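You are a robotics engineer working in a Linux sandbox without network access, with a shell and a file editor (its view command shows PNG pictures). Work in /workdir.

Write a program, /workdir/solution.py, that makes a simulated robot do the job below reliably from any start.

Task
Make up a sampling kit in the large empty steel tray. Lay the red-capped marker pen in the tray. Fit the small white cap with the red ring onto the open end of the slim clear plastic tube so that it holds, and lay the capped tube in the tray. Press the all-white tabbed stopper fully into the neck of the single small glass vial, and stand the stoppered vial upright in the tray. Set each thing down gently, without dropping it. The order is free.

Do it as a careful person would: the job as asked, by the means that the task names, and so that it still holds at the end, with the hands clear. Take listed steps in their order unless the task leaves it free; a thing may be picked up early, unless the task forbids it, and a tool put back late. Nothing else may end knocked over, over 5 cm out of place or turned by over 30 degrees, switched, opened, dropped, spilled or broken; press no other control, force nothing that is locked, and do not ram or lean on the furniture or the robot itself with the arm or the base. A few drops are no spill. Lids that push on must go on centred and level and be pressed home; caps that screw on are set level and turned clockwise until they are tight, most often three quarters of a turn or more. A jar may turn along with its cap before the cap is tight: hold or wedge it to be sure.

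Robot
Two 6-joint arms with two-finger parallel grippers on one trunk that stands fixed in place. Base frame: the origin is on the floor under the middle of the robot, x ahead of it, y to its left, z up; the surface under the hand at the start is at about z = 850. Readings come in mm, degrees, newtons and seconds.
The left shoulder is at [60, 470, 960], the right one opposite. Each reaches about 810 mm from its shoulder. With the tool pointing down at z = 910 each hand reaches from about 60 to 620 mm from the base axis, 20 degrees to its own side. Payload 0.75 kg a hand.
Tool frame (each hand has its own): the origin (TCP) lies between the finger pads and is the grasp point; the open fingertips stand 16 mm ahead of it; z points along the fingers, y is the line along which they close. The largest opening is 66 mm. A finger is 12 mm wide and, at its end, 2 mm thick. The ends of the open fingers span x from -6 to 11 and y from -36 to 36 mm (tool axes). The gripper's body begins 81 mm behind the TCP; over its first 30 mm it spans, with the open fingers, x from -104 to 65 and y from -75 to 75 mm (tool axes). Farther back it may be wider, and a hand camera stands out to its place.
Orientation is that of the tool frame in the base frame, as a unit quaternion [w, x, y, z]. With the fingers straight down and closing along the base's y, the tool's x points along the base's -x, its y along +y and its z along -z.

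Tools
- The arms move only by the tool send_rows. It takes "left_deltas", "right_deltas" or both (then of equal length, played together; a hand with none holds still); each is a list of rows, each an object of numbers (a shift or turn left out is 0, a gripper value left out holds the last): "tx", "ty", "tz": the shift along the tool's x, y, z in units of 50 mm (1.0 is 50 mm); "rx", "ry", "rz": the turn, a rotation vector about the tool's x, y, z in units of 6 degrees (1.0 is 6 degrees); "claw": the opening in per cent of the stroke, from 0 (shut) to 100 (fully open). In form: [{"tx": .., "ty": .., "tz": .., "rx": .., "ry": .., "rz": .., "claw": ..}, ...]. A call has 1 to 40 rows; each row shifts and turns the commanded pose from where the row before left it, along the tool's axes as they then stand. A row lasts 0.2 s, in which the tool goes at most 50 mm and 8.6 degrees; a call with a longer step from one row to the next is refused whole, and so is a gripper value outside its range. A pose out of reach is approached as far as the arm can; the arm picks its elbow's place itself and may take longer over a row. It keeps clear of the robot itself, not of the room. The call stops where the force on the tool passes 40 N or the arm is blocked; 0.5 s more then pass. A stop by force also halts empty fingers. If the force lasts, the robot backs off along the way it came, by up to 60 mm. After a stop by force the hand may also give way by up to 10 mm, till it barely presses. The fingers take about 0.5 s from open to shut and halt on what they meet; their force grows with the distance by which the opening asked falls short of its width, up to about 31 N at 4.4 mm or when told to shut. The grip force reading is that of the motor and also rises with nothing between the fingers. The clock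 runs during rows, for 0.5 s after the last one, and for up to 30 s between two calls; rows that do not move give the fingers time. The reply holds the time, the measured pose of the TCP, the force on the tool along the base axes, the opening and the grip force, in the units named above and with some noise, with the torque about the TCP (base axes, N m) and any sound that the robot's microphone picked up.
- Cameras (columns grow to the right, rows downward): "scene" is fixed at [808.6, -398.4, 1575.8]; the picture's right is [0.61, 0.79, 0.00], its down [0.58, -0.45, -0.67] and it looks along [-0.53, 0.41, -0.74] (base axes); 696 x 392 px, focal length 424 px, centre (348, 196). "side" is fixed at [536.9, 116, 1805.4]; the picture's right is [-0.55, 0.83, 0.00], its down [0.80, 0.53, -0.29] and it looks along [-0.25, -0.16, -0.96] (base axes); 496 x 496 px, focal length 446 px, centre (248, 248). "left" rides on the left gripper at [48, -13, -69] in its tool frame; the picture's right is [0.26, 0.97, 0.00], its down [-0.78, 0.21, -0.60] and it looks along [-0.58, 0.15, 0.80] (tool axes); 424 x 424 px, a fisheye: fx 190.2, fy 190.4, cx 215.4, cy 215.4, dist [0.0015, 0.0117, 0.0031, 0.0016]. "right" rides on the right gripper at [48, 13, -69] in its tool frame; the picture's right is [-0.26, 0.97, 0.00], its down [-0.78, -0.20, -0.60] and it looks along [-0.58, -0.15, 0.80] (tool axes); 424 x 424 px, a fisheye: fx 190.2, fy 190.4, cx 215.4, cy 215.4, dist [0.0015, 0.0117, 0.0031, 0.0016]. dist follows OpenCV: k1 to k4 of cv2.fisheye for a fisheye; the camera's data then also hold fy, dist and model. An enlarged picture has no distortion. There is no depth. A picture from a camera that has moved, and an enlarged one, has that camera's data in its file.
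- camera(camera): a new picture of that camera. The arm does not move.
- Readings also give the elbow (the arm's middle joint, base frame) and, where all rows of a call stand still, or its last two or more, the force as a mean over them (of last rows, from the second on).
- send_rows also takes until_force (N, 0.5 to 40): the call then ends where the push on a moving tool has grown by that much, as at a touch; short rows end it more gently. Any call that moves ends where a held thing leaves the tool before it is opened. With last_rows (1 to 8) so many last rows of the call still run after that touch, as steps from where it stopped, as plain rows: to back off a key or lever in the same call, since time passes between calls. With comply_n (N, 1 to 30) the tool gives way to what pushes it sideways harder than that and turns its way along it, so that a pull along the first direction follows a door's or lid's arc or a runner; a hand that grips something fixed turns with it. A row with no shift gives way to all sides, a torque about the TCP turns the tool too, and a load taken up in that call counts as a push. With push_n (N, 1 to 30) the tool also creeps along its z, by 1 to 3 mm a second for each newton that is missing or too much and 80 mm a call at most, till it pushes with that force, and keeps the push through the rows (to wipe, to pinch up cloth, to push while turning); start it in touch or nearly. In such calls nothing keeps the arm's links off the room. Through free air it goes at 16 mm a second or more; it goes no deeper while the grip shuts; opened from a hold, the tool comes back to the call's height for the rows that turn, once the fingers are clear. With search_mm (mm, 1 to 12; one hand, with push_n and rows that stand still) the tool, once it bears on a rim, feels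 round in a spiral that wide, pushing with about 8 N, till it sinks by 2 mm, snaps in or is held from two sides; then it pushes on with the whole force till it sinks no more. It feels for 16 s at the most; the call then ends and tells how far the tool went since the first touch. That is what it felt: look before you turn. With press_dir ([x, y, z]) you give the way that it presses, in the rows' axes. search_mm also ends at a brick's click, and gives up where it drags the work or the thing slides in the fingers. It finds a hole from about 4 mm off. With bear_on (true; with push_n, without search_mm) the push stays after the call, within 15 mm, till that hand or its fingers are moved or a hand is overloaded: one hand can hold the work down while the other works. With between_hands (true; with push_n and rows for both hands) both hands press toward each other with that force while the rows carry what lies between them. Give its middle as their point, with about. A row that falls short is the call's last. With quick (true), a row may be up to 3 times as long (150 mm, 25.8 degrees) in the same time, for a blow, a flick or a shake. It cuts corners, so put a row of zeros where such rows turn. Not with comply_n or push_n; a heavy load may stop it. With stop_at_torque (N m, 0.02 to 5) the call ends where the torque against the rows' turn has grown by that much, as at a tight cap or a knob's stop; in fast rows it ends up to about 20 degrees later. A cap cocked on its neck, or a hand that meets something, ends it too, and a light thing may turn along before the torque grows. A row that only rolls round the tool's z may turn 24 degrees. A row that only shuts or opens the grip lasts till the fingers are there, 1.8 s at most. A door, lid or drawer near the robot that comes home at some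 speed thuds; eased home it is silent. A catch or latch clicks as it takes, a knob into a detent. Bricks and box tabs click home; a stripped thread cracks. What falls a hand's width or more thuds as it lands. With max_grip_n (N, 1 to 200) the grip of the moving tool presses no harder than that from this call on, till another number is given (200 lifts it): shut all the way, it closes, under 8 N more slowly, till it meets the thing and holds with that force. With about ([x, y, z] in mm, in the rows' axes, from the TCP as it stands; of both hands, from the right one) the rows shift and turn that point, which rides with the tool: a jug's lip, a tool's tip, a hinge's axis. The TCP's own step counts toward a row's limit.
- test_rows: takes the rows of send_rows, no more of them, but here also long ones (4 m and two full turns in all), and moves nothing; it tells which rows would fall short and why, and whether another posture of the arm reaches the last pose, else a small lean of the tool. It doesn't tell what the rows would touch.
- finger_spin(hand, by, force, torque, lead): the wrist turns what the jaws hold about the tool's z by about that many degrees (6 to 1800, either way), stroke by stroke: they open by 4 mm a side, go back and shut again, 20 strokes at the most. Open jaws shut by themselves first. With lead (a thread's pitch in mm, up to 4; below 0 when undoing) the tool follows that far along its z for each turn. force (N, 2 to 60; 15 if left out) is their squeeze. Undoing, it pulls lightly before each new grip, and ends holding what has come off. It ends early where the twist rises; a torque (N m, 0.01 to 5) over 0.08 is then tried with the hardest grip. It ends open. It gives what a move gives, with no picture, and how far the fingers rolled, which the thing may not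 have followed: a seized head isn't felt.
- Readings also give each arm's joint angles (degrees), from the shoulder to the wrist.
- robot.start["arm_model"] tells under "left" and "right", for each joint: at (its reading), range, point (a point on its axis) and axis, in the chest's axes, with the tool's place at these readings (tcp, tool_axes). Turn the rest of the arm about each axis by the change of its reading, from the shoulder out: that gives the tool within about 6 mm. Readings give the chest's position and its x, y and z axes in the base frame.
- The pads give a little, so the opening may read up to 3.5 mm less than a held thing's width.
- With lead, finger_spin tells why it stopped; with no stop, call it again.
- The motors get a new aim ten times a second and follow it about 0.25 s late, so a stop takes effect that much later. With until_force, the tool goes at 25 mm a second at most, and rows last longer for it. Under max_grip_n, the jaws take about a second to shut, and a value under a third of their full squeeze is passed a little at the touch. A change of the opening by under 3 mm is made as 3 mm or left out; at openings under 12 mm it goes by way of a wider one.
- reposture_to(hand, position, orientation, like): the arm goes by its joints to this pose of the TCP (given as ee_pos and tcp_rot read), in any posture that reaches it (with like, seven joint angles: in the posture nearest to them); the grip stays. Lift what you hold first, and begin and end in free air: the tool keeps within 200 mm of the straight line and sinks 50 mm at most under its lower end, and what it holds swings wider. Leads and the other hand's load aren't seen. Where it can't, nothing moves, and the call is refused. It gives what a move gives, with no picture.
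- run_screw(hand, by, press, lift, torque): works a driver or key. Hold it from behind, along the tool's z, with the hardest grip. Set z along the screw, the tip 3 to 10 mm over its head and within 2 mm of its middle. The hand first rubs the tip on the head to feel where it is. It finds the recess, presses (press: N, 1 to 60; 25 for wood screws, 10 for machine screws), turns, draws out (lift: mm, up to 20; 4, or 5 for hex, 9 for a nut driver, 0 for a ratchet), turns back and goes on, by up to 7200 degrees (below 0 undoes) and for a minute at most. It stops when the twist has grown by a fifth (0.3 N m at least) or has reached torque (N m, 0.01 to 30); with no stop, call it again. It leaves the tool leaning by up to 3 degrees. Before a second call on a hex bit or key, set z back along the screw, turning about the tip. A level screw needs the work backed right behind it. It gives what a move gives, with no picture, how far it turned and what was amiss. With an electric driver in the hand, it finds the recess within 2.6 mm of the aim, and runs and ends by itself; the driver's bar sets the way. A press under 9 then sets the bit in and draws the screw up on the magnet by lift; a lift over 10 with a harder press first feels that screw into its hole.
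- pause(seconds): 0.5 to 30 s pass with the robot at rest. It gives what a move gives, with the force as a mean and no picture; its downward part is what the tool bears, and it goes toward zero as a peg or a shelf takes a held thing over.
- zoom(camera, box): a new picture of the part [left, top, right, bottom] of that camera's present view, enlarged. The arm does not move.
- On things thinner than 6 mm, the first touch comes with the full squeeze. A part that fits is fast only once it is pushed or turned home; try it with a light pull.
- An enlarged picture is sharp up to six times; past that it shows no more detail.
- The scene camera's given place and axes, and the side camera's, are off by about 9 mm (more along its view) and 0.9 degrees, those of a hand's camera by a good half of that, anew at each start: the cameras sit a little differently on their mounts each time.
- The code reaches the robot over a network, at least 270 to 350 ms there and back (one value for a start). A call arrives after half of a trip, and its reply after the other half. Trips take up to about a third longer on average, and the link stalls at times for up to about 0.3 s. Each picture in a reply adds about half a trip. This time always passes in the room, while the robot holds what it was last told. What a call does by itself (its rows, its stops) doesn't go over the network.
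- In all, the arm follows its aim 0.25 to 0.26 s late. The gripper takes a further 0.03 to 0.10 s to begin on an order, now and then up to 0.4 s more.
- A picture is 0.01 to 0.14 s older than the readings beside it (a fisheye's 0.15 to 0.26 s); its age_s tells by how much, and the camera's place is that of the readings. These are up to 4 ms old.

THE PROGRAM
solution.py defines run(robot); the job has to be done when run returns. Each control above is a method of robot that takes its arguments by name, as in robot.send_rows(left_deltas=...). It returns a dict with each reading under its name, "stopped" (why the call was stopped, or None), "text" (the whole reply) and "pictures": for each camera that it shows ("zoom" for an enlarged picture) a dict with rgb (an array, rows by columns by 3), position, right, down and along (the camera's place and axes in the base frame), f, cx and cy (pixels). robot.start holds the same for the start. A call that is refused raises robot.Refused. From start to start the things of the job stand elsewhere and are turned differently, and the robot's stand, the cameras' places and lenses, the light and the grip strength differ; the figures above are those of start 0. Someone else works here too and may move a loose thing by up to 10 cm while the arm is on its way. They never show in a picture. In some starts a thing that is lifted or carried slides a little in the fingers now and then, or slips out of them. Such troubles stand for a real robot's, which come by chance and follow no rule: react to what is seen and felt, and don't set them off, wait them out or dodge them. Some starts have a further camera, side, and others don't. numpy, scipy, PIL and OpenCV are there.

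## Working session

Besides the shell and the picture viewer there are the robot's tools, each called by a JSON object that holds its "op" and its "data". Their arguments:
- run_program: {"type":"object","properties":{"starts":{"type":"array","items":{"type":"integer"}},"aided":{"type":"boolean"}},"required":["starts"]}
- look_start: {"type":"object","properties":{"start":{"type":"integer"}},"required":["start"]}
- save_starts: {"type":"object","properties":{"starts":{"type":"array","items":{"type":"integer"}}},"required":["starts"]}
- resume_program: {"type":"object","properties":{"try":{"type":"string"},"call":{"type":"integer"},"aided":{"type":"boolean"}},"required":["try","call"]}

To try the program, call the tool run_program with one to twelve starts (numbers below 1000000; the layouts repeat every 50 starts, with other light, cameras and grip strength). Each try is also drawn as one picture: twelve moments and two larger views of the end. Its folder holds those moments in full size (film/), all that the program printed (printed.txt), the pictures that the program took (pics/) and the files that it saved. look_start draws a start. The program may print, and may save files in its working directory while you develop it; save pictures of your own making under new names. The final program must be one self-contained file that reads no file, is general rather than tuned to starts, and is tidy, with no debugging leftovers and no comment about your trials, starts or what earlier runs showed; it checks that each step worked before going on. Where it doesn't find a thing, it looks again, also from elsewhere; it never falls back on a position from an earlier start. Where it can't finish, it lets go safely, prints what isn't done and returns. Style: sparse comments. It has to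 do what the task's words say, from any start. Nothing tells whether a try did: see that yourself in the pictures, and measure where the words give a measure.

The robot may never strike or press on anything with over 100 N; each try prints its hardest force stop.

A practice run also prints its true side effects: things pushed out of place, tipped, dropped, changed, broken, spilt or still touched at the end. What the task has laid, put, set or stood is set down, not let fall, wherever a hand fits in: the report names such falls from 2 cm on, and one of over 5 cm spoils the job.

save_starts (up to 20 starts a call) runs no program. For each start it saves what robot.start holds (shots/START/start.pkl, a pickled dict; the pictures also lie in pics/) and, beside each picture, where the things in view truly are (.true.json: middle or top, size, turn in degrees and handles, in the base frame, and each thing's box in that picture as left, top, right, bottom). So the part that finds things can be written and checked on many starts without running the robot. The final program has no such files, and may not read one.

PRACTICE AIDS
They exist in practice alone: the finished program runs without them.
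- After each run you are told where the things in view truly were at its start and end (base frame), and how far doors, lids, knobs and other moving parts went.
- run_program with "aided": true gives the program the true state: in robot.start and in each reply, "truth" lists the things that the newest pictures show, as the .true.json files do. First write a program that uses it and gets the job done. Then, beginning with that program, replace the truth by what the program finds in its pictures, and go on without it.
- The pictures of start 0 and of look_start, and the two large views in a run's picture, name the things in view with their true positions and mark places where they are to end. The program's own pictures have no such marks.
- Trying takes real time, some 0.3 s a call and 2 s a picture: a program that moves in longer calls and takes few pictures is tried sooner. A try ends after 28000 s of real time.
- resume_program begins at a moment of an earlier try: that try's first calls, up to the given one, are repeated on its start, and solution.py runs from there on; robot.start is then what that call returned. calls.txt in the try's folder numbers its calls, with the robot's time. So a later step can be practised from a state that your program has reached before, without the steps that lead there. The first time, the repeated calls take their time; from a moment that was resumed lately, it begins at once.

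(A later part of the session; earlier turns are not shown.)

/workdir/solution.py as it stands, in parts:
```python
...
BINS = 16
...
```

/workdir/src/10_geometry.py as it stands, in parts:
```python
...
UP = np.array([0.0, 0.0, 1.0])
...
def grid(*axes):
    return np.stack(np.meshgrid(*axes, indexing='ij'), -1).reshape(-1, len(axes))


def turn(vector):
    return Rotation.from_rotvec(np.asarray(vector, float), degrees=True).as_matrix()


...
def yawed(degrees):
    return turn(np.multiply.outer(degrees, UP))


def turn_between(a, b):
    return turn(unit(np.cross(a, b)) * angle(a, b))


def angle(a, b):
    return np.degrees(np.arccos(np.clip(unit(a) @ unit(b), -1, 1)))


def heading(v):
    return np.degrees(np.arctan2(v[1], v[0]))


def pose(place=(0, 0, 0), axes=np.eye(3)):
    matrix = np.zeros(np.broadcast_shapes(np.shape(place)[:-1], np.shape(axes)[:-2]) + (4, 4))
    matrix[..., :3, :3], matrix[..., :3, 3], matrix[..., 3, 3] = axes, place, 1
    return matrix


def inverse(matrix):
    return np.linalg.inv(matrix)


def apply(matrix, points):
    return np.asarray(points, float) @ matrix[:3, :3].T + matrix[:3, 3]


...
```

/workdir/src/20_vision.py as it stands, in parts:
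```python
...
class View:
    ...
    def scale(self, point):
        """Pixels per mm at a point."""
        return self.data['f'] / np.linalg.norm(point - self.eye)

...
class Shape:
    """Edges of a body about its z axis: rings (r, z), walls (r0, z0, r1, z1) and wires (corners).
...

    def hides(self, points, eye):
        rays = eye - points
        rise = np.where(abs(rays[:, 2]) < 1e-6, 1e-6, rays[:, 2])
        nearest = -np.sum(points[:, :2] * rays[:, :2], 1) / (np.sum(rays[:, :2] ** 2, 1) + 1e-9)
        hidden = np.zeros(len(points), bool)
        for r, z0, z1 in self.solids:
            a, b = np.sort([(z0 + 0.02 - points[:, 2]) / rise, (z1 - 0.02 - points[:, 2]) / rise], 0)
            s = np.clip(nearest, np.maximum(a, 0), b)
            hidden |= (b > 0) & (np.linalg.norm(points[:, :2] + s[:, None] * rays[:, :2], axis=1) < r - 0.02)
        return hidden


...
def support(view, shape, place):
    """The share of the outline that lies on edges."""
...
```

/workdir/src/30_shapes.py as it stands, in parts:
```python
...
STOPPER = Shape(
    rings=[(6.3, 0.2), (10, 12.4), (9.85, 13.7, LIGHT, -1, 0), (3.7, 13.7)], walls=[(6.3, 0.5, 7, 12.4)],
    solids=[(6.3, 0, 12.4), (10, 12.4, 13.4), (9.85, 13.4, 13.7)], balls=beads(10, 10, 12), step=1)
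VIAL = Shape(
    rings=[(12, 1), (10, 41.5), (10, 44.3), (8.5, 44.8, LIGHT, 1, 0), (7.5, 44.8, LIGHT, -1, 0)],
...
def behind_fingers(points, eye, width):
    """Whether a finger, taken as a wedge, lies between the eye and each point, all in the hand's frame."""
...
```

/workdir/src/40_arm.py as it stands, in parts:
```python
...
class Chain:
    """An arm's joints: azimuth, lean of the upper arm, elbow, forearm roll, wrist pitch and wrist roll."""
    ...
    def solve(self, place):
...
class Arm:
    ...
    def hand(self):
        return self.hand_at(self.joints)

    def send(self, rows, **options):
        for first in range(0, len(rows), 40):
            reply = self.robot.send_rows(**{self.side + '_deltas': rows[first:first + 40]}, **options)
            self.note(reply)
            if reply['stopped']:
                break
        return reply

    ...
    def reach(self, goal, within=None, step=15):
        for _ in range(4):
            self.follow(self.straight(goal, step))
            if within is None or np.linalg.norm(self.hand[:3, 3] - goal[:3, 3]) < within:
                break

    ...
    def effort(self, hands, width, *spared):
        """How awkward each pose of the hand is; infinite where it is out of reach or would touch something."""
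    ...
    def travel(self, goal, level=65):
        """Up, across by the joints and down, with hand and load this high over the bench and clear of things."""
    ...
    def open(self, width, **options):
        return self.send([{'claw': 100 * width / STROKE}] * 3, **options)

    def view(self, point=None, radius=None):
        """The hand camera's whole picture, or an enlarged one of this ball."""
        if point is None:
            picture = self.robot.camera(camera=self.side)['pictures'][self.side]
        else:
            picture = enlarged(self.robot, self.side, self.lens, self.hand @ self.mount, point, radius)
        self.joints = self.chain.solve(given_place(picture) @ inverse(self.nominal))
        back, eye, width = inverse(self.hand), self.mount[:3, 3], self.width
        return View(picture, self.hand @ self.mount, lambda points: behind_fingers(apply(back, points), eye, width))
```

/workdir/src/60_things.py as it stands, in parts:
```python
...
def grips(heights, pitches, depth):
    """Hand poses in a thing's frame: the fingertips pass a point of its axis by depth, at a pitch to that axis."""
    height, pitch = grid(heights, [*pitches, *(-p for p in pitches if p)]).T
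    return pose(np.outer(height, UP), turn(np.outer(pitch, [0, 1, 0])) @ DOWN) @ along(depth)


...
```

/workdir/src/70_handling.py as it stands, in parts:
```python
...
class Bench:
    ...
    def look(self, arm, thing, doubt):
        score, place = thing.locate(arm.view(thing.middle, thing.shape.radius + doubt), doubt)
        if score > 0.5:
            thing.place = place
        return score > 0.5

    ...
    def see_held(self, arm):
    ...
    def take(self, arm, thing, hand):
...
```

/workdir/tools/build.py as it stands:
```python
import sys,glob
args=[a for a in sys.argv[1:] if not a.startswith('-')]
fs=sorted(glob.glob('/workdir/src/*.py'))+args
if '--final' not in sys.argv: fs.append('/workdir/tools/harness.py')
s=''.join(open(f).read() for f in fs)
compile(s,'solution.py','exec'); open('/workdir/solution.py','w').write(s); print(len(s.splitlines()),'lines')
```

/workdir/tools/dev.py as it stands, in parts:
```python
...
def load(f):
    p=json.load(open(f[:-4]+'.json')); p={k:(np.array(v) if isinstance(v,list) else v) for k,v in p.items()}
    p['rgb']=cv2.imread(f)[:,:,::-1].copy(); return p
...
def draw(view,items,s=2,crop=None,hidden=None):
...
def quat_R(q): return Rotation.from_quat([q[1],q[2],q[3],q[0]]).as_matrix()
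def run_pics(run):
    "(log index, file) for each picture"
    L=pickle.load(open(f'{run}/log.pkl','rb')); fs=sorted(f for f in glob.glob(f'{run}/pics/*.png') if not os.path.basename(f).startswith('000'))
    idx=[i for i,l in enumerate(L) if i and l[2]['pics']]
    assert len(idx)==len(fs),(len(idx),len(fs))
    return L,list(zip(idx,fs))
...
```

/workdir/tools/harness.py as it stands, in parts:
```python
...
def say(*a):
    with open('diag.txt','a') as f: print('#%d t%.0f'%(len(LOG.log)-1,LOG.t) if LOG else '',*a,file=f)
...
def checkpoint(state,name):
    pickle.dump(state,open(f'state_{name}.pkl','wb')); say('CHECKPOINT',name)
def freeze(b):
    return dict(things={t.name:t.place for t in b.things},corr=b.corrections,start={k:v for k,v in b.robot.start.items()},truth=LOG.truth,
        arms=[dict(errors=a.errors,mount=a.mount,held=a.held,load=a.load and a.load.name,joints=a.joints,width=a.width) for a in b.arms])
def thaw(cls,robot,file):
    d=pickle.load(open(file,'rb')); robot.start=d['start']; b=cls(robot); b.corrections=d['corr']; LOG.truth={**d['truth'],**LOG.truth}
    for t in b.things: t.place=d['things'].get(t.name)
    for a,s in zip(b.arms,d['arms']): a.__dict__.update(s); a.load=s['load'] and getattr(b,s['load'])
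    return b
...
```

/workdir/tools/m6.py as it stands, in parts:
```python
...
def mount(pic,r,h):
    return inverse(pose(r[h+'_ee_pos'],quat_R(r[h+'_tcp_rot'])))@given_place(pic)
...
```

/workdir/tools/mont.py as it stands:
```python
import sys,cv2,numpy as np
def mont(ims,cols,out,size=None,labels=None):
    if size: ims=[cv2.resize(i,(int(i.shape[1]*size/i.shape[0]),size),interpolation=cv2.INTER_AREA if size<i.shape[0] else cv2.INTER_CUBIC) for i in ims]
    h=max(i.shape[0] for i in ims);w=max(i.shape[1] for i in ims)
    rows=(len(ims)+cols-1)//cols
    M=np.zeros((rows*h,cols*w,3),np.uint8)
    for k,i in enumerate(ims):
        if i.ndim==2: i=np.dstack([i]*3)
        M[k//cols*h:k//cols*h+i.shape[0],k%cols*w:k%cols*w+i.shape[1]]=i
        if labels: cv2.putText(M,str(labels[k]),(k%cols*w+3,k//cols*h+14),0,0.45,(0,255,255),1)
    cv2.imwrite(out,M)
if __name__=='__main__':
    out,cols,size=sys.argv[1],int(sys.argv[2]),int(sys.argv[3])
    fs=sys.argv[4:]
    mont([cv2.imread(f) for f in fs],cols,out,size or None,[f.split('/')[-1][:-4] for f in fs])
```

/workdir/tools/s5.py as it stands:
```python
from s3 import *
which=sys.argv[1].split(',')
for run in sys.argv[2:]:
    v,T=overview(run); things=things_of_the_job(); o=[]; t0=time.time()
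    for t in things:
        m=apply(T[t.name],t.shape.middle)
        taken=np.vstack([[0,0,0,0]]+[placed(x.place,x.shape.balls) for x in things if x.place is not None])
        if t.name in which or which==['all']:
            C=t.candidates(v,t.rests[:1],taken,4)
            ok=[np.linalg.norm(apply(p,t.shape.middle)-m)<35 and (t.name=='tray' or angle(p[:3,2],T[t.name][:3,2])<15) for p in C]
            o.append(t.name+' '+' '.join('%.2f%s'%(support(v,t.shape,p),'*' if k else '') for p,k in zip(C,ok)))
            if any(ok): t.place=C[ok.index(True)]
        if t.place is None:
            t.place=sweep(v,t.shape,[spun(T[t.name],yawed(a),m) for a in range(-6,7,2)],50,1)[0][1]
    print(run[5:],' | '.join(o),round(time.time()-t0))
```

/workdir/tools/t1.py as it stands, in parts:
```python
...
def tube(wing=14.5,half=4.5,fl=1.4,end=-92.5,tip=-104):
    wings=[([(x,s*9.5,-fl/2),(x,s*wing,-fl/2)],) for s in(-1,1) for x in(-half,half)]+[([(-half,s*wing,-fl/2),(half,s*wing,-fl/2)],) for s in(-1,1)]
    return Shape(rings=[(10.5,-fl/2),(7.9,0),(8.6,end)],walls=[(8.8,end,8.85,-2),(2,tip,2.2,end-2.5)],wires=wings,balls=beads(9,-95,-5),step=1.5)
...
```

View /workdir/v/a.png

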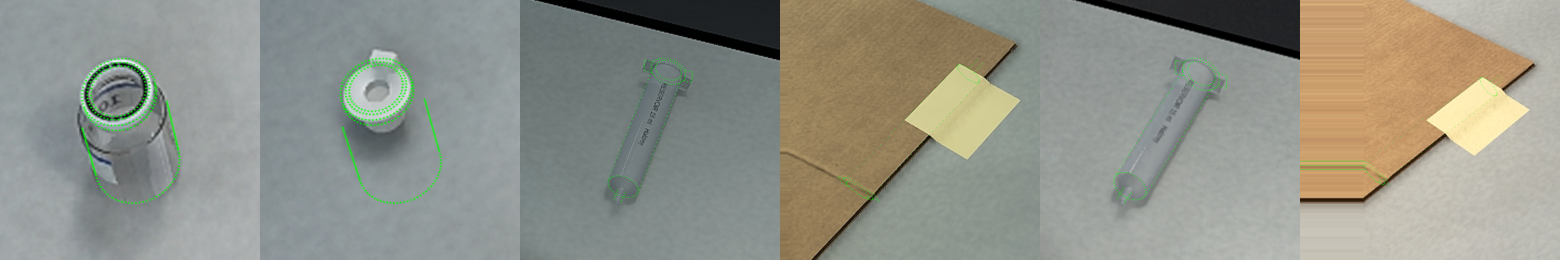

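```bash
cd /workdir && python3 - <<'E'
import sys; sys.path.insert(0,'/workdir/tools'); from sub import sub
sub('20','''    scale = np.median([view.scale(m) for m in middles[inside]])
    stride = max(1, round(grain * scale))
    half = int(np.ceil(0.6 * cell * scale / stride))''','''    scales = view.scale(middles[inside])
    stride = max(1, round(grain * np.median(scales)))
    half = int(np.ceil(0.7 * cell * scales.max() / stride))''')
sub('20','np.linalg.norm(point - self.eye)','np.linalg.norm(point - self.eye, axis=-1)')
sub('20','''        score = windows[(cues * BINS + bins)[keep], v[keep], u[keep]].sum(0) / (len(u) + 10)
''','''        sides = np.linalg.svd(pixels[keep] - pixels[keep].mean(0), full_matrices=False)[0].T * keep.sum() ** 0.5
        total, *lopsided = np.tensordot(np.vstack([keep[keep], sides]).astype(np.float32),
                                        windows[(cues * BINS + bins)[keep], v[keep], u[keep]], 1)
        score = (total - 0.5 * np.hypot(*lopsided)) / (len(u) + 10)
''')
sub('60','[5, 5, 0.01], [0.01, 0.01, 4], (3, 2, 2))','[5, 5, 0.01], [0.01, 0.01, 4], (4, 3, 2))')
E
sed -i "s/'%.2f%s'%(support(v,t.shape,p)/'%.2f%s'%(sweep(v,t.shape,[p],8,2.2 if t.shape.radius>40 else 1)[0][0]/" tools/s5.py; python3 tools/s5.py all runs/012_start{0,1,2,3} runs/011_start{4,7,16,21}
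```

```text
012_start0 tray 0.28* 0.14* 0.10 0.07 | marker 0.42* 0.22 0.20 0.09 | cap 0.34* 0.18 0.12 0.04 | vial 0.39* 0.17 0.13 0.08 | stopper 0.46* 0.10 0.07 0.04 | tube 0.23* 0.07 0.08 0.09 25
012_start1 tray 0.40* 0.11 0.15* 0.06 | marker 0.44* 0.26 0.23* 0.21 | cap 0.33* 0.11 0.12 0.10 | vial 0.24* 0.13 0.10 0.13 | stopper 0.41* 0.07 0.12 0.07 | tube 0.18* 0.16 0.11 0.16* 29
012_start2 tray 0.24* 0.30 0.11 0.11 | marker 0.33* 0.21 0.16 0.16 | cap 0.30* 0.22 0.10 0.10 | vial 0.40* 0.09 0.08 0.03 | stopper 0.38* 0.16 0.14 0.12 | tube 0.20* 0.19 0.15 0.15 28
012_start3 tray 0.43* 0.15 0.10 0.09* | marker 0.46* 0.27 0.12 0.14 | cap 0.44* 0.18 0.08 0.13 | vial 0.42* 0.05 0.17 0.08 | stopper 0.33* 0.10 0.11 0.04 | tube 0.17* 0.22 0.15 0.07* 23
011_start4 tray 0.25* 0.36* 0.15* 0.11 | marker 0.39* 0.20 0.17* 0.15 | cap 0.34* 0.13 0.11 0.11 | vial 0.20* 0.14 0.11* 0.07 | stopper 0.30* 0.10 0.10 0.10 | tube 0.20* 0.10 0.11 0.12 18
011_start7 tray 0.12* 0.25* 0.16* 0.05 | marker 0.38* 0.19 0.15 0.15 | cap 0.41* 0.13 0.14 0.09 | vial 0.42* 0.10 0.10 0.09 | stopper 0.44* 0.13 0.10 0.10 | tube 0.17* 0.15 0.07 0.11 22
011_start16 tray 0.34* 0.06* 0.12 0.16 | marker 0.41* 0.25 0.21 0.14 | cap 0.43* 0.20 0.11 0.10 | vial 0.38* 0.17 0.12 0.05 | stopper 0.46* 0.16 0.11 0.09 | tube 0.30* 0.12 0.15 0.13 28
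011_start21 tray 0.37* 0.09* 0.10 0.05 | marker 0.32* 0.25 0.20* 0.14 | cap 0.43* 0.15 0.11 0.09 | vial 0.40* 0.13 0.14* 0.11 | stopper 0.33* 0.10 0.10 0.10 | tube 0.17* 0.19 0.12 0.09 22
```

```bash
cd /workdir && cat >> tools/dev.py <<'E'
def extras(runs,kind,name=None):
    for run in runs:
        L,P=run_pics(run); P=dict(P)
        for e in pickle.load(open(run+'/extra.pkl','rb')):
            if e['kind']==kind and name in (None,e.get('name')):
                e['run']=run; e['file']=P.get(e['call']); yield e
def view_of(e,file=None):
    pic=load(file or e['file']); eye=e['mount'][:3,3]; back=inverse(e['hand']); w=e['width']
    if e['kind']=='held': return View(pic,e['mount'],lambda p:behind_fingers(p,eye,w+2))
    return View(pic,e['hand']@e['mount'],lambda p:behind_fingers(apply(back,p),eye,w))
E
python3 - <<'E'
import sys; sys.path.insert(0,'/workdir/tools')
from dev import *
ims=[]
for n in ('stopper','vial','cap'):
    for e in extras([f'runs/012_start{s}' for s in (1,2,3)],'look',n):
        ims.append(draw(view_of(e),[(globals()[e['shape']],e['place'])],4,.5))
mont(ims,3,'v/a.png',380)
E
```

```text
(no output)
```

View /workdir/v/a.png

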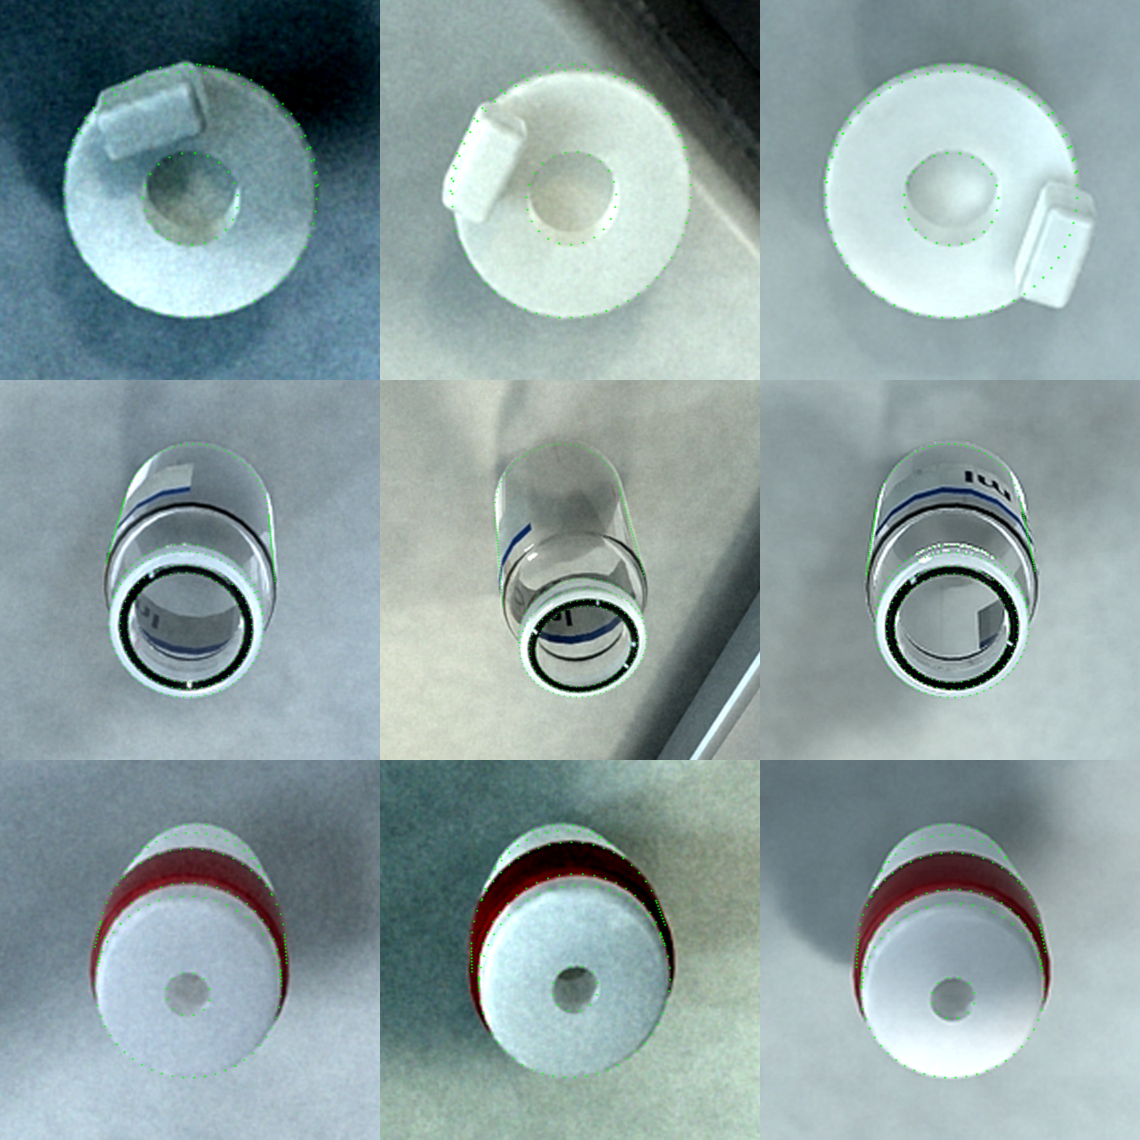

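```bash
cd /workdir && python3 - <<'E'
import sys; sys.path.insert(0,'/workdir/tools')
from dev import *
def tab(a,b,w,z):
    top=[(a,-w,z),(b,-w,z),(b,w,z),(a,w,z),(a,-w,z)]
    return Shape(wires=[(top,)]+[([(x,y,13.7),(x,y,z)],) for x,y,_ in top[:4]]+[([(a,-w,13.7),(a,w,13.7)],)],step=.5)
E=list(extras([f'runs/012_start{s}' for s in (1,2,3)],'look','stopper')); V=[view_of(e) for e in E]
T=tab(6.3,9.6,4,19.7); Y=[]
for e,v in zip(E,V):
    ys=np.arange(0,360,4); s=[support(v,T,e['place']@pose(axes=yawed(y))) for y in ys]; y=ys[np.argmax(s)]; Y.append(y)
    print(e['truth']['yaw'],heading((e['place']@pose(axes=yawed(y)))[:3,0]),max(s),np.sort(s)[-10])
R=[]
for a,b,w,z in grid([5.6,6,6.4,6.8],[9.2,9.6,10],[3.4,3.7,4,4.3],[19.3,19.8]):
    T=tab(a,b,w,z); R.append((np.mean([max(support(v,T,e['place']@pose(axes=yawed(y+d))) for d in(-2,0,2)) for e,v,y in zip(E,V,Y)]),a,b,w,z))
print(np.array(sorted(R)[-4:])); T=tab(*max(R)[1:])
mont([draw(v,[(STOPPER,e['place']),(T,e['place']@pose(axes=yawed(y)))],4,.3) for e,v,y in zip(E,V,Y)],3,'v/a.png',330)
E
```

```text
154.0 -112.0000327641302 0.3868668068144076 0.2665803518488927
-162.0 -67.99999918965088 0.44490391171087396 0.26748025850231505
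17.0 108.00002133382961 0.5117781679160012 0.3821298076349633
[[ 0.49  6.4  10.    4.   19.8 ]
 [ 0.49  6.4  10.    3.7  19.8 ]
 [ 0.5   6.4  10.    3.4  19.3 ]
 [ 0.51  6.4  10.    3.7  19.3 ]]
```

View /workdir/v/a.png

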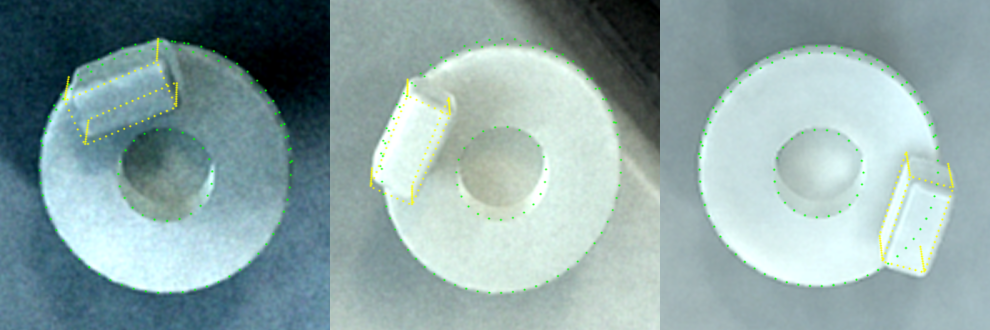

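```bash
cd /workdir && python3 - <<'E'
import sys; sys.path.insert(0,'/workdir/tools'); from sub import sub
sub('30','''VIAL = Shape(''','''TAB = Shape(wires=[([(6.4, -3.7, 19.5), (10, -3.7, 19.5), (10, 3.7, 19.5), (6.4, 3.7, 19.5), (6.4, -3.7, 19.5)],),
                   ([(6.4, -3.7, 13.7), (6.4, 3.7, 13.7)],),
                   *(([(x, y, 13.7), (x, y, 19.5)],) for x in (6.4, 10) for y in (-3.7, 3.7))], step=0.5)
VIAL = Shape(''')
sub('40','''        back, eye, width = inverse(self.hand), self.mount[:3, 3], self.width
        return View(picture, self.hand @ self.mount, lambda points: behind_fingers(apply(back, points), eye, width))''',
'''        back, eye, width, load, held = inverse(self.hand), self.mount[:3, 3], self.width, self.load, self.held

        def hides(points):
            points = apply(back, points)
            return behind_fingers(points, eye, width) | (
                load is not None and load.shape.hides(apply(inverse(held), points), apply(inverse(held), eye), 0.5))

        return View(picture, self.hand @ self.mount, hides)''')
sub('20','''    def hides(self, points, eye):
        rays''','''    def hides(self, points, eye, margin=-0.02):
        rays''')
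sub('20','''np.sort([(z0 + 0.02 - points[:, 2]) / rise, (z1 - 0.02 - points[:, 2]) / rise], 0)''','''np.sort([(z0 - margin - points[:, 2]) / rise, (z1 + margin - points[:, 2]) / rise], 0)''')
sub('20','axis=1) < r - 0.02)','axis=1) < r + margin)')
E
cat > exp/e6.py <<'E'


def aligned(arm,host,height):
    part=arm.hand@arm.held
    return pose(apply(host.place,height*UP),turn_between(part[:3,2],host.place[:3,2])@part[:3,:3])@inverse(arm.held)
def rel(arm,host):
    p=inverse(host.place)@arm.hand@arm.held
    return p[:3,3].round(2),round(angle(p[:3,2],UP),1)
def run(robot):
    b=thaw(Bench,robot,'/workdir/runs/012_start1/state_a.pkl'); b.tube.place=None
    s,v,arm=b.stopper,b.vial,b.right
    s.place=pose(s.place[:3,3],yawed(-112))
    hands=s.place@pose(axes=yawed([0,180]))@s.grips[0]
    b.take(arm,s,hands[arm.effort(hands,33,s).argmin()])
    arm.travel(aligned(arm,v,45+25),30)
    b.see_held(arm); b.look(arm,v,10); say(rel(arm,v))
    arm.reach(aligned(arm,v,45+8),within=1.5)
    b.see_held(arm); b.look(arm,v,4); say(rel(arm,v))
    checkpoint(freeze(b),'b')
    for k in range(6):
        arm.reach(aligned(arm,v,45+3)); say('after move',rel(arm,v))
        b.look(arm,v,3); say(rel(arm,v))
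        if np.linalg.norm(rel(arm,v)[0][:2])<0.5: break
    for k in range(12):
        r=arm.send([{'tz':2/50}]+[{}]*3); say(k,rel(arm,v),arm.force,r['right_moment'],arm.width,r['text'][-80:] if 'sound' in r['text'] else '')
        if k%3==2: b.see_held(arm); b.look(arm,v,3); say(rel(arm,v))
E
python3 tools/build.py exp/e6.py
```

```text
1067 lines
```

{"op": "resume_program", "data": {"try": "012_start1", "call": 60, "aided": true}}

```text
start 1: the program ran to its end; ended at 299 s after 49 calls; force stops 0; side effects: stopper is still touched; vial is still touched; picture: runs/013_start1/film.png
truly, at the start (base frame, mm): marker pen middle [455.0, 56.0, 859.0], turned 164.0 degrees; steel instrument tray top [512.0, -124.0, 851.0], turned 54.0 degrees; plastic reservoir tube middle [298.0, 72.0, 859.0], turned -91.0 degrees; white tabbed stopper middle [267.0, -150.0, 860.0], turned 154.0 degrees; vial neck top [361.0, -216.0, 882.0], turned 41.0 degrees; empty glass vial middle [361.0, -216.0, 872.0], turned 41.0 degrees; red-ringed cap middle [250.0, -50.0, 864.0], turned -90.0 degrees; steel instrument tray middle [512.0, -124.0, 861.0], turned 54.0 degrees
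truly, at the end (base frame, mm): marker pen middle [455.0, 56.0, 859.0], turned 164.0 degrees; steel instrument tray top [512.0, -124.0, 851.0], turned 54.0 degrees; plastic reservoir tube middle [298.0, 72.0, 859.0], turned -91.0 degrees; white tabbed stopper middle [366.0, -209.0, 898.0], turned 153.0 degrees; vial neck top [367.0, -208.0, 882.0], turned 47.0 degrees; empty glass vial middle [367.0, -208.0, 873.0], turned 47.0 degrees; steel instrument tray middle [512.0, -124.0, 861.0], turned 54.0 degrees; red-ringed cap middle [250.0, -50.0, 864.0], turned -90.0 degrees
truly, parts that move: lab balance tare button slides from 0 (shut) to 2 (open) mm: -0 at the start, -0 to -0 on the way, -0 at the end; lab balance side door slides from 0 (shut) to 108 (open) mm: 0 at the start, 0 to 0 on the way, 0 at the end; front carton flap turns from 0 (shut) to 180 (open) degrees: 104 at the start, 104 to 104 on the way, 104 at the end; back carton flap turns from 0 (shut) to 180 (open) degrees: 104 at the start, 104 to 104 on the way, 104 at the end
```

```bash
cd /workdir && cat runs/013_start1/diag.txt; tail -5 runs/013_start1/calls.txt | cut -c1-200; ls runs/013_start1/pics | grep png | tr '\n' ' '; python3 tools/mont.py v/a.png 6 260 $(ls runs/013_start1/pics/*zoom.png | tail -24)
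```

```text
#3 t229 look r stopper (10,) 0.67 moved [0.  0.2 0.2] err [ 0.2 -1.5 -1.3] tilt 0.1/0
#5 t232 look r stopper (5,) 0.53 moved [-0.   0.2 -0.4] err [ 0.1 -1.3 -1.8] tilt 0.1/0
#11 t244 held r stopper w18.1 0.46 moved [ 0.5 -0.1 -0.9] [-0.7 -0.7 -0.4] err [ 0.6 -1.7 -0. ] tilt 0.9/0
#14 t250 held r stopper w18.1 0.43 moved [-0. -0.  0.] [-0.2  0.2 -0. ] err [ 1.1 -2.  -2.1] tilt 1.0/1
#15 t250 look r vial (10,) 0.83 moved [-0.6  0.6  0. ] err [-0.3 -2.2 -1.8] tilt 0.9/0
#15 t250 (array([ 1.42,  1.29, 71.24]), np.float64(0.2))
#18 t255 held r stopper w18.1 0.42 moved [0. 0. 0.] [-0.4  0.2 -0.4] err [ 1.4 -2.1 -1.6] tilt 1.1/1
#19 t255 look r vial (4,) 0.79 moved [ 0.2 -0.1  0.7] err [-0.1 -2.4 -1. ] tilt 0.9/0
#19 t255 (array([ 0.72,  1.27, 52.79]), np.float64(0.4))
#19 t255 CHECKPOINT b
#20 t259 after move (array([-2.76, -2.37, 47.03]), np.float64(0.4))
#21 t259 look r vial (3,) 0.76 moved [-0.1  0.2 -0.8] err [-0.1 -2.2 -1.8] tilt 0.8/0
#21 t259 (array([-1.98, -2.26, 47.91]), np.float64(0.5))
#22 t262 after move (array([-0.08, -1.05, 47.42]), np.float64(0.1))
#23 t262 look r vial (3,) 0.78 moved [ 0.1  0.1 -0.3] err [-0.  -2.1 -2.1] tilt 1.0/0
#23 t262 (array([ 0.62, -0.64, 47.78]), np.float64(0.2))
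#24 t265 after move (array([-0.3 ,  0.15, 46.66]), np.float64(0.2))
#25 t265 look r vial (3,) 0.79 moved [-0.1 -0.3  0.9] err [-0.1 -2.4 -1.2] tilt 0.9/0
#25 t265 (array([ 0.81,  0.98, 45.98]), np.float64(0.2))
#26 t267 after move (array([-1.94, -0.68, 47.27]), np.float64(0.1))
#27 t267 look r vial (3,) 0.77 moved [-0.   0.3 -0.6] err [-0.2 -2.1 -1.7] tilt 0.9/0
#27 t267 (array([-1.21, -0.67, 48.27]), np.float64(0.1))
#28 t270 after move (array([-1.07, -0.43, 49.04]), np.float64(0.1))
#29 t270 look r vial (3,) 0.79 moved [-0.1 -0.2  0.2] err [-0.2 -2.3 -1.6] tilt 0.9/0
#29 t270 (array([-0.24,  0.03, 48.88]), np.float64(0.1))
#30 t273 0 (array([-0.27,  0.44, 48.94]), np.float64(0.1)) [-0.18 -0.68  0.72] [-0.08, 0.26, 0.01] 18.1 
#31 t274 1 (array([ 0.62,  1.38, 48.72]), np.float64(0.5)) [1.27 0.33 2.95] [-0.15, 0.29, 0.04] 18.1 
#32 t276 2 (array([ 1.07,  1.89, 47.61]), np.float64(0.7)) [4.08 2.27 4.3 ] [-0.06, 0.22, 0.04] 18.1 
#33 t276 held r stopper w18.1 0.43 moved [ 0.  0. -0.] [-0.5  0.3 -0.4] err [ 1.1 -2.4 -2.3] tilt 1.0/1
#34 t276 look r vial (3,) 0.79 moved [ 0.2 -0.  -0. ] err [-0.1 -2.3 -1.6] tilt 0.9/0
#34 t276 (array([ 1.53,  1.87, 47.56]), np.float64(0.7))
#35 t280 3 (array([ 0.48,  1.58, 47.02]), np.float64(0.6)) [-0.08 -1.1   3.06] [-0.15, 0.27, 0.03] 18.1 
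#36 t281 4 (array([ 0.97,  2.54, 46.2 ]), np.float64(0.9)) [3.05 1.46 5.13] [-0.16, 0.3, 0.03] 18.1 
#37 t283 5 (array([ 1.  ,  2.6 , 45.09]), np.float64(1.1)) [2.49 1.67 5.91] [-0.19, 0.31, -0.02] 18.1 
#38 t283 held r stopper w18.1 0.41 moved [-0.  -0.   0.1] [-0.4  0.1 -0.4] err [ 1.  -1.6 -2. ] tilt 0.9/0
#39 t283 look r vial (3,) 0.79 moved [-0.3  0.1  0. ] err [-0.4 -2.2 -1.5] tilt 0.8/0
#39 t283 (array([ 1.92,  2.72, 44.91]), np.float64(1.0))
#40 t287 6 (array([ 1.74,  3.19, 44.75]), np.float64(1.3)) [ 0.12 -1.05  8.68] [-0.27, 0.3, 0.06] 18.1 
#41 t288 7 (array([ 2.24,  4.53, 44.4 ]), np.float64(1.5)) [ 5.64  3.6  13.29] [-0.25, 0.21, 0.05] 18.1 
#42 t290 8 (array([ 3.26,  5.11, 44.59]), np.float64(2.0)) [ 3.21  2.07 14.5 ] [-0.33, 0.24, 0.07] 18.1 
#43 t290 held r stopper w18.1 0.42 moved [-0.   0.  -0.1] [-0.4 -0.2 -0.4] err [ 1.  -1.9 -2.5] tilt 1.6/1
#44 t290 look r vial (3,) 0.63 moved [1.7 2.1 1.2] err [ 0.3 -2.2 -0.4] tilt 1.3/2
#44 t290 (array([ 2.45,  3.24, 43.3 ]), np.float64(2.6))
#45 t294 9 (array([ 2.17,  3.57, 43.28]), np.float64(2.8)) [ 3.4   2.6  16.63] [-0.35, 0.2, 0.04] 18.1 
#46 t295 10 (array([ 3.1 ,  4.14, 42.85]), np.float64(3.2)) [ 3.22  3.01 18.19] [-0.37, 0.25, 0.09] 18.1 
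#47 t297 11 (array([ 2.7 ,  3.87, 35.97]), np.float64(2.6)) [ 1.72  1.27 11.92] [-0.33, 0.27, 0.05] 18.0 
#48 t297 held r stopper w18.0 0.43 moved [-0.4  0.2 -1.5] [-0.3 -9.5 -0.4] err [-0.4 -3.2 -1.3] tilt 10.9/19
#49 t297 look r vial (3,) 0.84 moved [4.4 5.8 1.5] err [-0.3 -2.4  0.1] tilt 1.2/1
#49 t297 (array([-0.97, -1.75, 34.39]), np.float64(2.6))
#49 t297 end; cpu 9
105 293.7 s send_rows
106 295.4 s send_rows
107 297.0 s send_rows
108 297.4 s zoom
109 298.4 s zoom
086_zoom.png 088_zoom.png 095_zoom.png 098_zoom.png 099_zoom.png 103_zoom.png 104_zoom.png 106_zoom.png 108_zoom.png 110_zoom.png 112_zoom.png 115_zoom.png 119_zoom.png 120_zoom.png 124_zoom.png 125_zoom.png 130_zoom.png 131_zoom.png 135_zoom.png 136_zoom.png 
```

View /workdir/v/a.png

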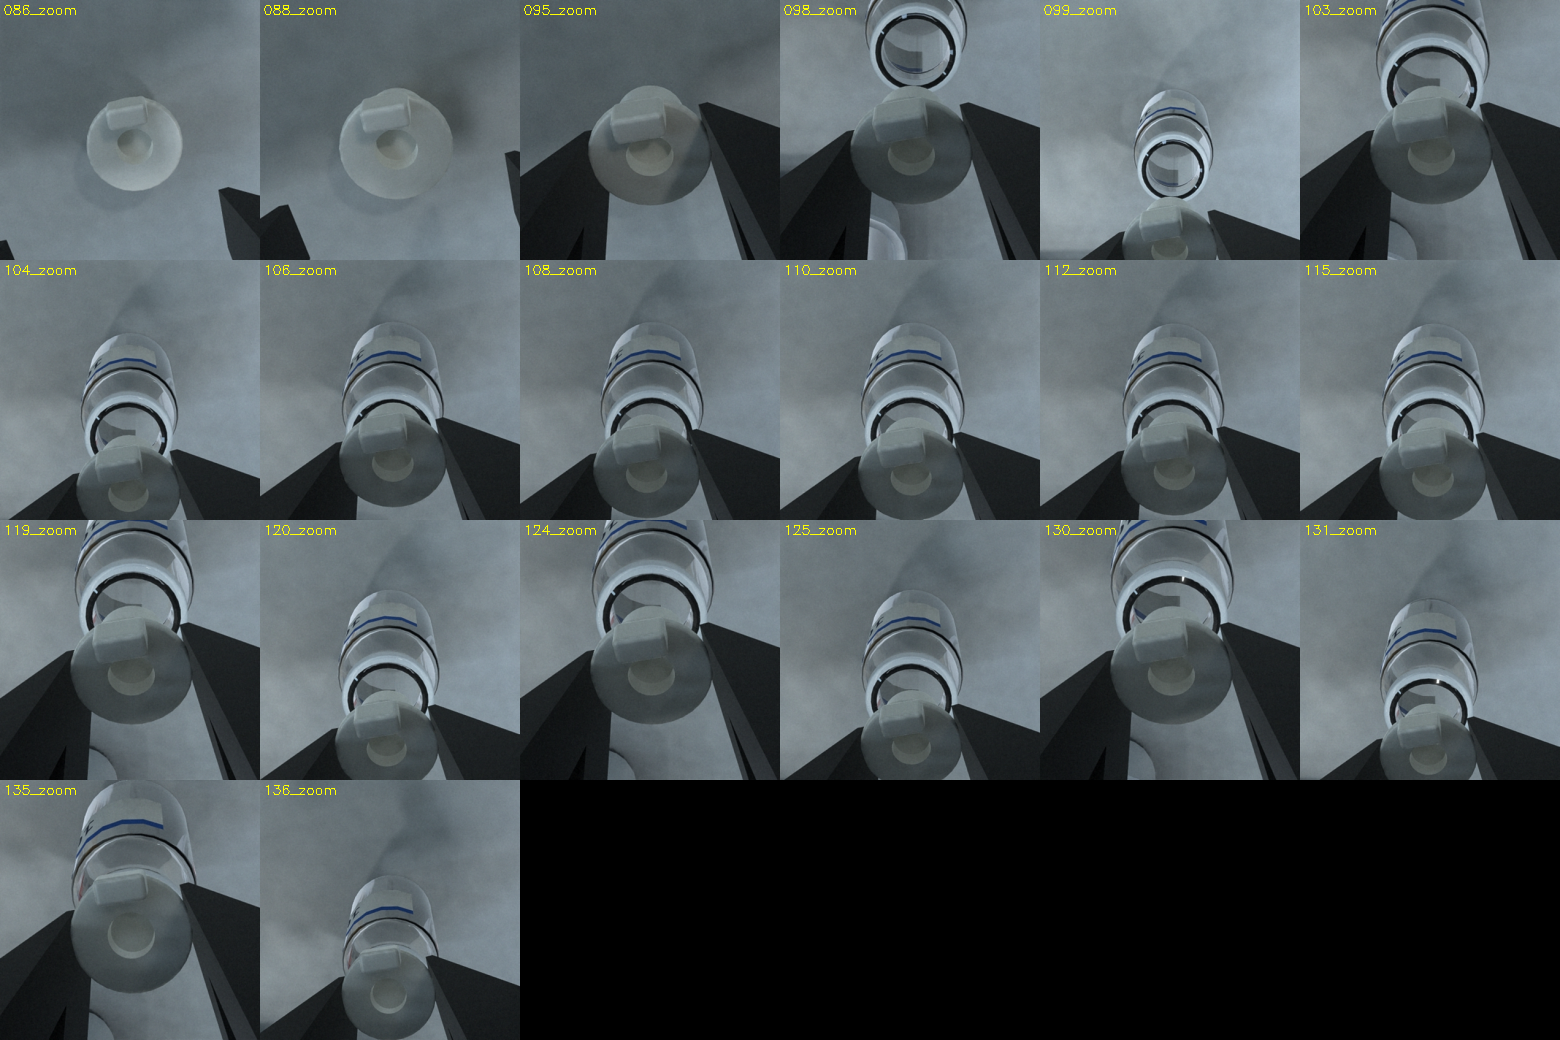

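```bash
cd /workdir && cat > tools/j1.py <<'E'
from dev import *
def track(run,side,L=None):
    L=L or pickle.load(open(run+'/log.pkl','rb')); st=L[0][2]; ch=Chain(st,side)
    rd=lambda r:pose(r[side+'_ee_pos'],quat_R(r[side+'_tcp_rot']))
    cmd=rd(st); out=[]
    for i,(n,k,r,tag) in enumerate(L):
        if n=='send_rows':
            Q=[ch.solve(cmd)]
            for row in k.get(side+'_deltas',[]):
                cmd=cmd@pose([50*row.get(a,0) for a in('tx','ty','tz')],turn([6*row.get(a,0) for a in('rx','ry','rz')])); Q.append(ch.solve(cmd))
            out.append(dict(i=i,t=r['t'],Q=np.array(Q),q=ch.solve(rd(r)),r=r,k=k,cmd=cmd,meas=rd(r)))
    return ch,out
if __name__=='__main__':
    ch,o=track(sys.argv[1],sys.argv[2]); prev=None
    for e in o:
        if len(e['Q'])>4:
            Q=e['Q']; print(e['i'],len(Q),e['q'].round(0),'dq',(e['q']-prev).round(1) if prev is not None else '','lead',(Q[-2]-e['q']),'end',(Q[-1]-e['q']))
        prev=e['q']
E
python3 tools/j1.py runs/012_start3 left
```

```text
1 20 [-18. -14.  99.  -0.  95. -18.] dq  lead [-0.93 -0.34  0.18  0.85 -0.22 -0.52] end [-1.02  0.44 -0.15  0.85 -0.12 -0.6 ]
14 33 [-52.  36.  59.  13.  66.  77.] dq [-33.8  50.4 -39.9  13.3 -29.2  95.5] lead [-0.19  0.81 -0.65  0.29 -0.12  0.14] end [-0.09 -0.27 -0.32  0.19 -0.02  0.04]
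16 41 [-13.  25.  91. -57.  68. -56.] dq [  38.7  -11.1   32.1  -70.     2.2 -132.9] lead [-0.07 -0.45  0.12  0.46 -0.57 -0.56] end [-0.07 -0.45  0.12  0.46 -0.57 -0.56]
19 6 [-13.  25.  91. -57.  69. -56.] dq [ 0.  -0.2 -0.2  0.2  0.2 -0.5] lead [-0.24 -1.52 -0.74  0.74 -0.14 -0.52] end [-0.23 -0.53 -0.41  0.64 -0.24 -0.42]
20 32 [ -73.   29.   68.   36.   80. -132.] dq [-60.1   3.8 -23.1  92.9  11.7 -75.8] lead [ 0.03  0.61 -0.4   0.01 -0.05  0.23] end [ 0.14 -0.47 -0.07 -0.09 -0.15  0.33]
22 23 [-57.  12.  97. -25.  26. -71.] dq [ 16.4 -16.6  29.2 -61.4 -54.2  61.1] lead [ 0.2  -1.1   0.23  0.43 -0.05 -0.26] end [ 0.08 -0.19 -0.09  0.54  0.05 -0.37]
24 41 [-56.  40.  57.  28.  86.  65.] dq [  1.   27.7 -39.6  53.   59.6 136.2] lead [ 0.05  0.01  0.47 -0.84 -1.28 -3.07] end [ 0.08  0.7  -0.53  0.49  0.21  0.35]
25 5 [-56.  40.  57.  28.  86.  65.] dq [ 0.   0.1 -0.2 -0.   0.1  0.1] lead [ 0.05  0.62 -0.31  0.5   0.1   0.26] end [ 0.02 -0.45  0.01  0.39 -0.    0.16]
27 22 [-65.   5. 107.  65.  30.  94.] dq [ -8.9 -35.   49.9  37.7 -56.2  29.1] lead [ 0.02 -0.94  0.25 -0.41 -0.22  0.79] end [ 0.12 -0.1  -0.08 -0.51 -0.11  0.68]
29 41 [-18.  15. 102. -77.  34. -40.] dq [  46.4   10.1   -5.1 -141.8    4.7 -134.5] lead [-1.41  0.31 -0.66  4.91 -0.47  1.83] end [-0.26  0.55 -0.8   1.42 -0.38 -1.6 ]
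30 9 [-14.  16. 102. -90.  35. -55.] dq [  4.5   1.1  -0.5 -13.    0.6 -15. ] lead [-0.2   0.46 -0.82  0.51 -0.61 -0.35] end [-0.31 -0.45 -0.49  0.6  -0.7  -0.24]
32 31 [-19. -14.  99.  -2.  98. -21.] dq [ -5.5 -30.5  -2.8  87.6  63.3  34.1] lead [-0.87 -0.33 -1.08  0.87  0.62 -0.58] end [-0.74  0.45 -0.76  0.76  0.53 -0.67]
52 21 [-39.  42.  54.  -1.  88. -33.] dq [-20.   55.9 -44.3   0.6 -10.7 -12.4] lead [-0.21  0.72 -0.71  0.37 -0.13 -0.2 ] end [-0.11 -0.35 -0.4   0.36 -0.03 -0.1 ]
54 6 [-39.  42.  53.  -1.  89. -33.] dq [ 0.  -0.  -1.6 -0.1  1.6  0.1] lead [-0.13 -1.55 -0.5   0.44  0.04 -0.16] end [-0.12 -0.48 -0.17  0.44 -0.06 -0.17]
55 21 [-17. -14.  99.  -2.  98. -21.] dq [ 22.1 -55.6  46.3  -0.4   9.1  12.3] lead [-0.65 -0.48  0.02  0.73  0.35 -0.78] end [-0.74  0.3  -0.31  0.74  0.26 -0.87]
64 24 [-83. -20. 130.  -1.  74.   3.] dq [-66.6  -5.7  30.6   1.1 -23.8  23.6] lead [ 0.46 -0.02  0.28 -0.44  0.03  0.97] end [ 0.57  0.76 -0.05 -0.47  0.13  0.87]
66 7 [-83. -21. 127.  -1.  79.   3.] dq [-0.  -1.6 -2.6  0.   4.4  0.4] lead [ 0.68  0.1  -1.04 -0.55  0.61  0.65] end [ 0.66  0.88 -0.71 -0.53  0.51  0.59]
67 24 [-17. -14.  99.  -2.  99. -21.] dq [ 66.9   7.7 -28.3  -1.5  20.4 -24.2] lead [-0.79  1.14 -1.14  0.69  0.27 -0.86] end [-0.91  0.36 -0.81  0.74  0.16 -0.77]
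69 22 [-38.  43.  58.  -1.  82. -32.] dq [-21.2  56.5 -40.4   0.7 -17.2 -10.9] lead [-0.33  0.87 -0.87  0.65 -0.04 -0.36] end [-0.24 -0.21 -0.54  0.61  0.06 -0.26]
70 6 [-38.  44.  59.  -2.  80. -32.] dq [-0.1  0.8  1.  -0.1 -1.7 -0.1] lead [-0.3   0.69  0.2   0.42 -0.1  -0.34] end [-0.21 -0.4  -0.12  0.53 -0.01 -0.27]
72 7 [-38.  45.  62.  -1.  77. -33.] dq [-0.1  1.1  2.7  0.1 -3.6 -0.4] lead [-0.05  0.9  -0.04  0.27 -0.03 -0.05] end [-0.07 -0.17 -0.38  0.33  0.07 -0.  ]
74 8 [-38.  46.  64.  -2.  73. -32.] dq [ 0.   1.8  1.5 -0.1 -3.3  0.6] lead [-0.03  0.63  0.25  0.45 -0.13 -0.24] end [-0.05 -0.45 -0.08  0.45 -0.04 -0.33]
76 8 [-38.  46.  62.  -2.  75. -32.] dq [ 0.  -0.5 -1.2 -0.2  2.2  0.1] lead [-0.1  -1.93 -0.31  0.59 -0.07 -0.45] end [-0.09 -0.85  0.02  0.59 -0.17 -0.45]
78 7 [-38.  44.  61.  -2.  79. -32.] dq [-0.  -1.6 -1.5  0.1  3.1 -0.2] lead [-0.12 -1.62 -0.75  0.5   0.15 -0.19] end [-0.11 -0.54 -0.42  0.49  0.05 -0.19]
79 22 [-56.  30.  85.  -1.  69.  26.] dq [-17.8 -14.7  24.2   1.1  -9.7  57.9] lead [-0.28 -1.18  0.18  0.18  0.02  0.1 ] end [-0.17 -0.13 -0.16  0.13  0.12 -0.  ]
81 7 [-56.  31.  87.  -1.  65.  26.] dq [-0.2  1.4  2.  -0.2 -3.6 -0.2] lead [-0.15  1.3   0.23 -0.02 -0.13  0.17] end [-0.08  0.25 -0.1   0.09 -0.03  0.19]
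82 6 [-56.  31.  87.  -1.  65.  26.] dq [ 0.1  0.3  0.1 -0.1 -0.4  0.5] lead [ 0.1   1.42  0.06 -0.04  0.14  0.11] end [-0.01  0.37 -0.15  0.05  0.24  0.02]
83 9 [-56.  31.  87.  -1.  64.  26.] dq [ 0.1  0.   0.3 -0.  -0.6 -0.1] lead [ 0.02  2.38  0.56  0.06 -0.5  -0.16] end [-0.    1.34  0.22  0.06 -0.4  -0.11]
85 10 [-56.  29.  84.  -1.  71.  26.] dq [-0.1 -2.7 -3.1 -0.   6.8  0. ] lead [ 0.01 -1.08 -0.82 -0.03  0.36  0.01] end [ 0.02 -0.02 -0.5  -0.02  0.26 -0.  ]
88 6 [-56.  28.  83.  -1.  73.  26.] dq [-0.  -0.8 -1.4 -0.   2.3 -0.1] lead [ 0.05 -1.26 -0.6  -0.03  0.21  0.14] end [ 0.05 -0.21 -0.27 -0.02  0.11  0.1 ]
89 17 [-42.   9. 114. -36.  40.  64.] dq [ 14.3 -19.   31.7 -35.  -33.   37.8] lead [-0.01 -0.71  0.19  0.67 -0.23 -0.56] end [-0.12  0.12 -0.14  0.77 -0.12 -0.66]
90 6 [-42.  10. 115. -36.  39.  65.] dq [-0.2  0.9  0.8 -0.3 -1.7  0.8] lead [-0.16  0.87  0.28  0.34 -0.19 -0.3 ] end [-0.06  0.04 -0.06  0.44 -0.09 -0.4 ]
92 7 [-44.  15. 114. -39.  35.  66.] dq [-2.1  4.3 -0.8 -2.7 -3.8  1.1] lead [-0.22  0.84 -0.45  0.44 -0.34 -0.38] end [-0.12 -0.01 -0.13  0.54 -0.25 -0.49]
```

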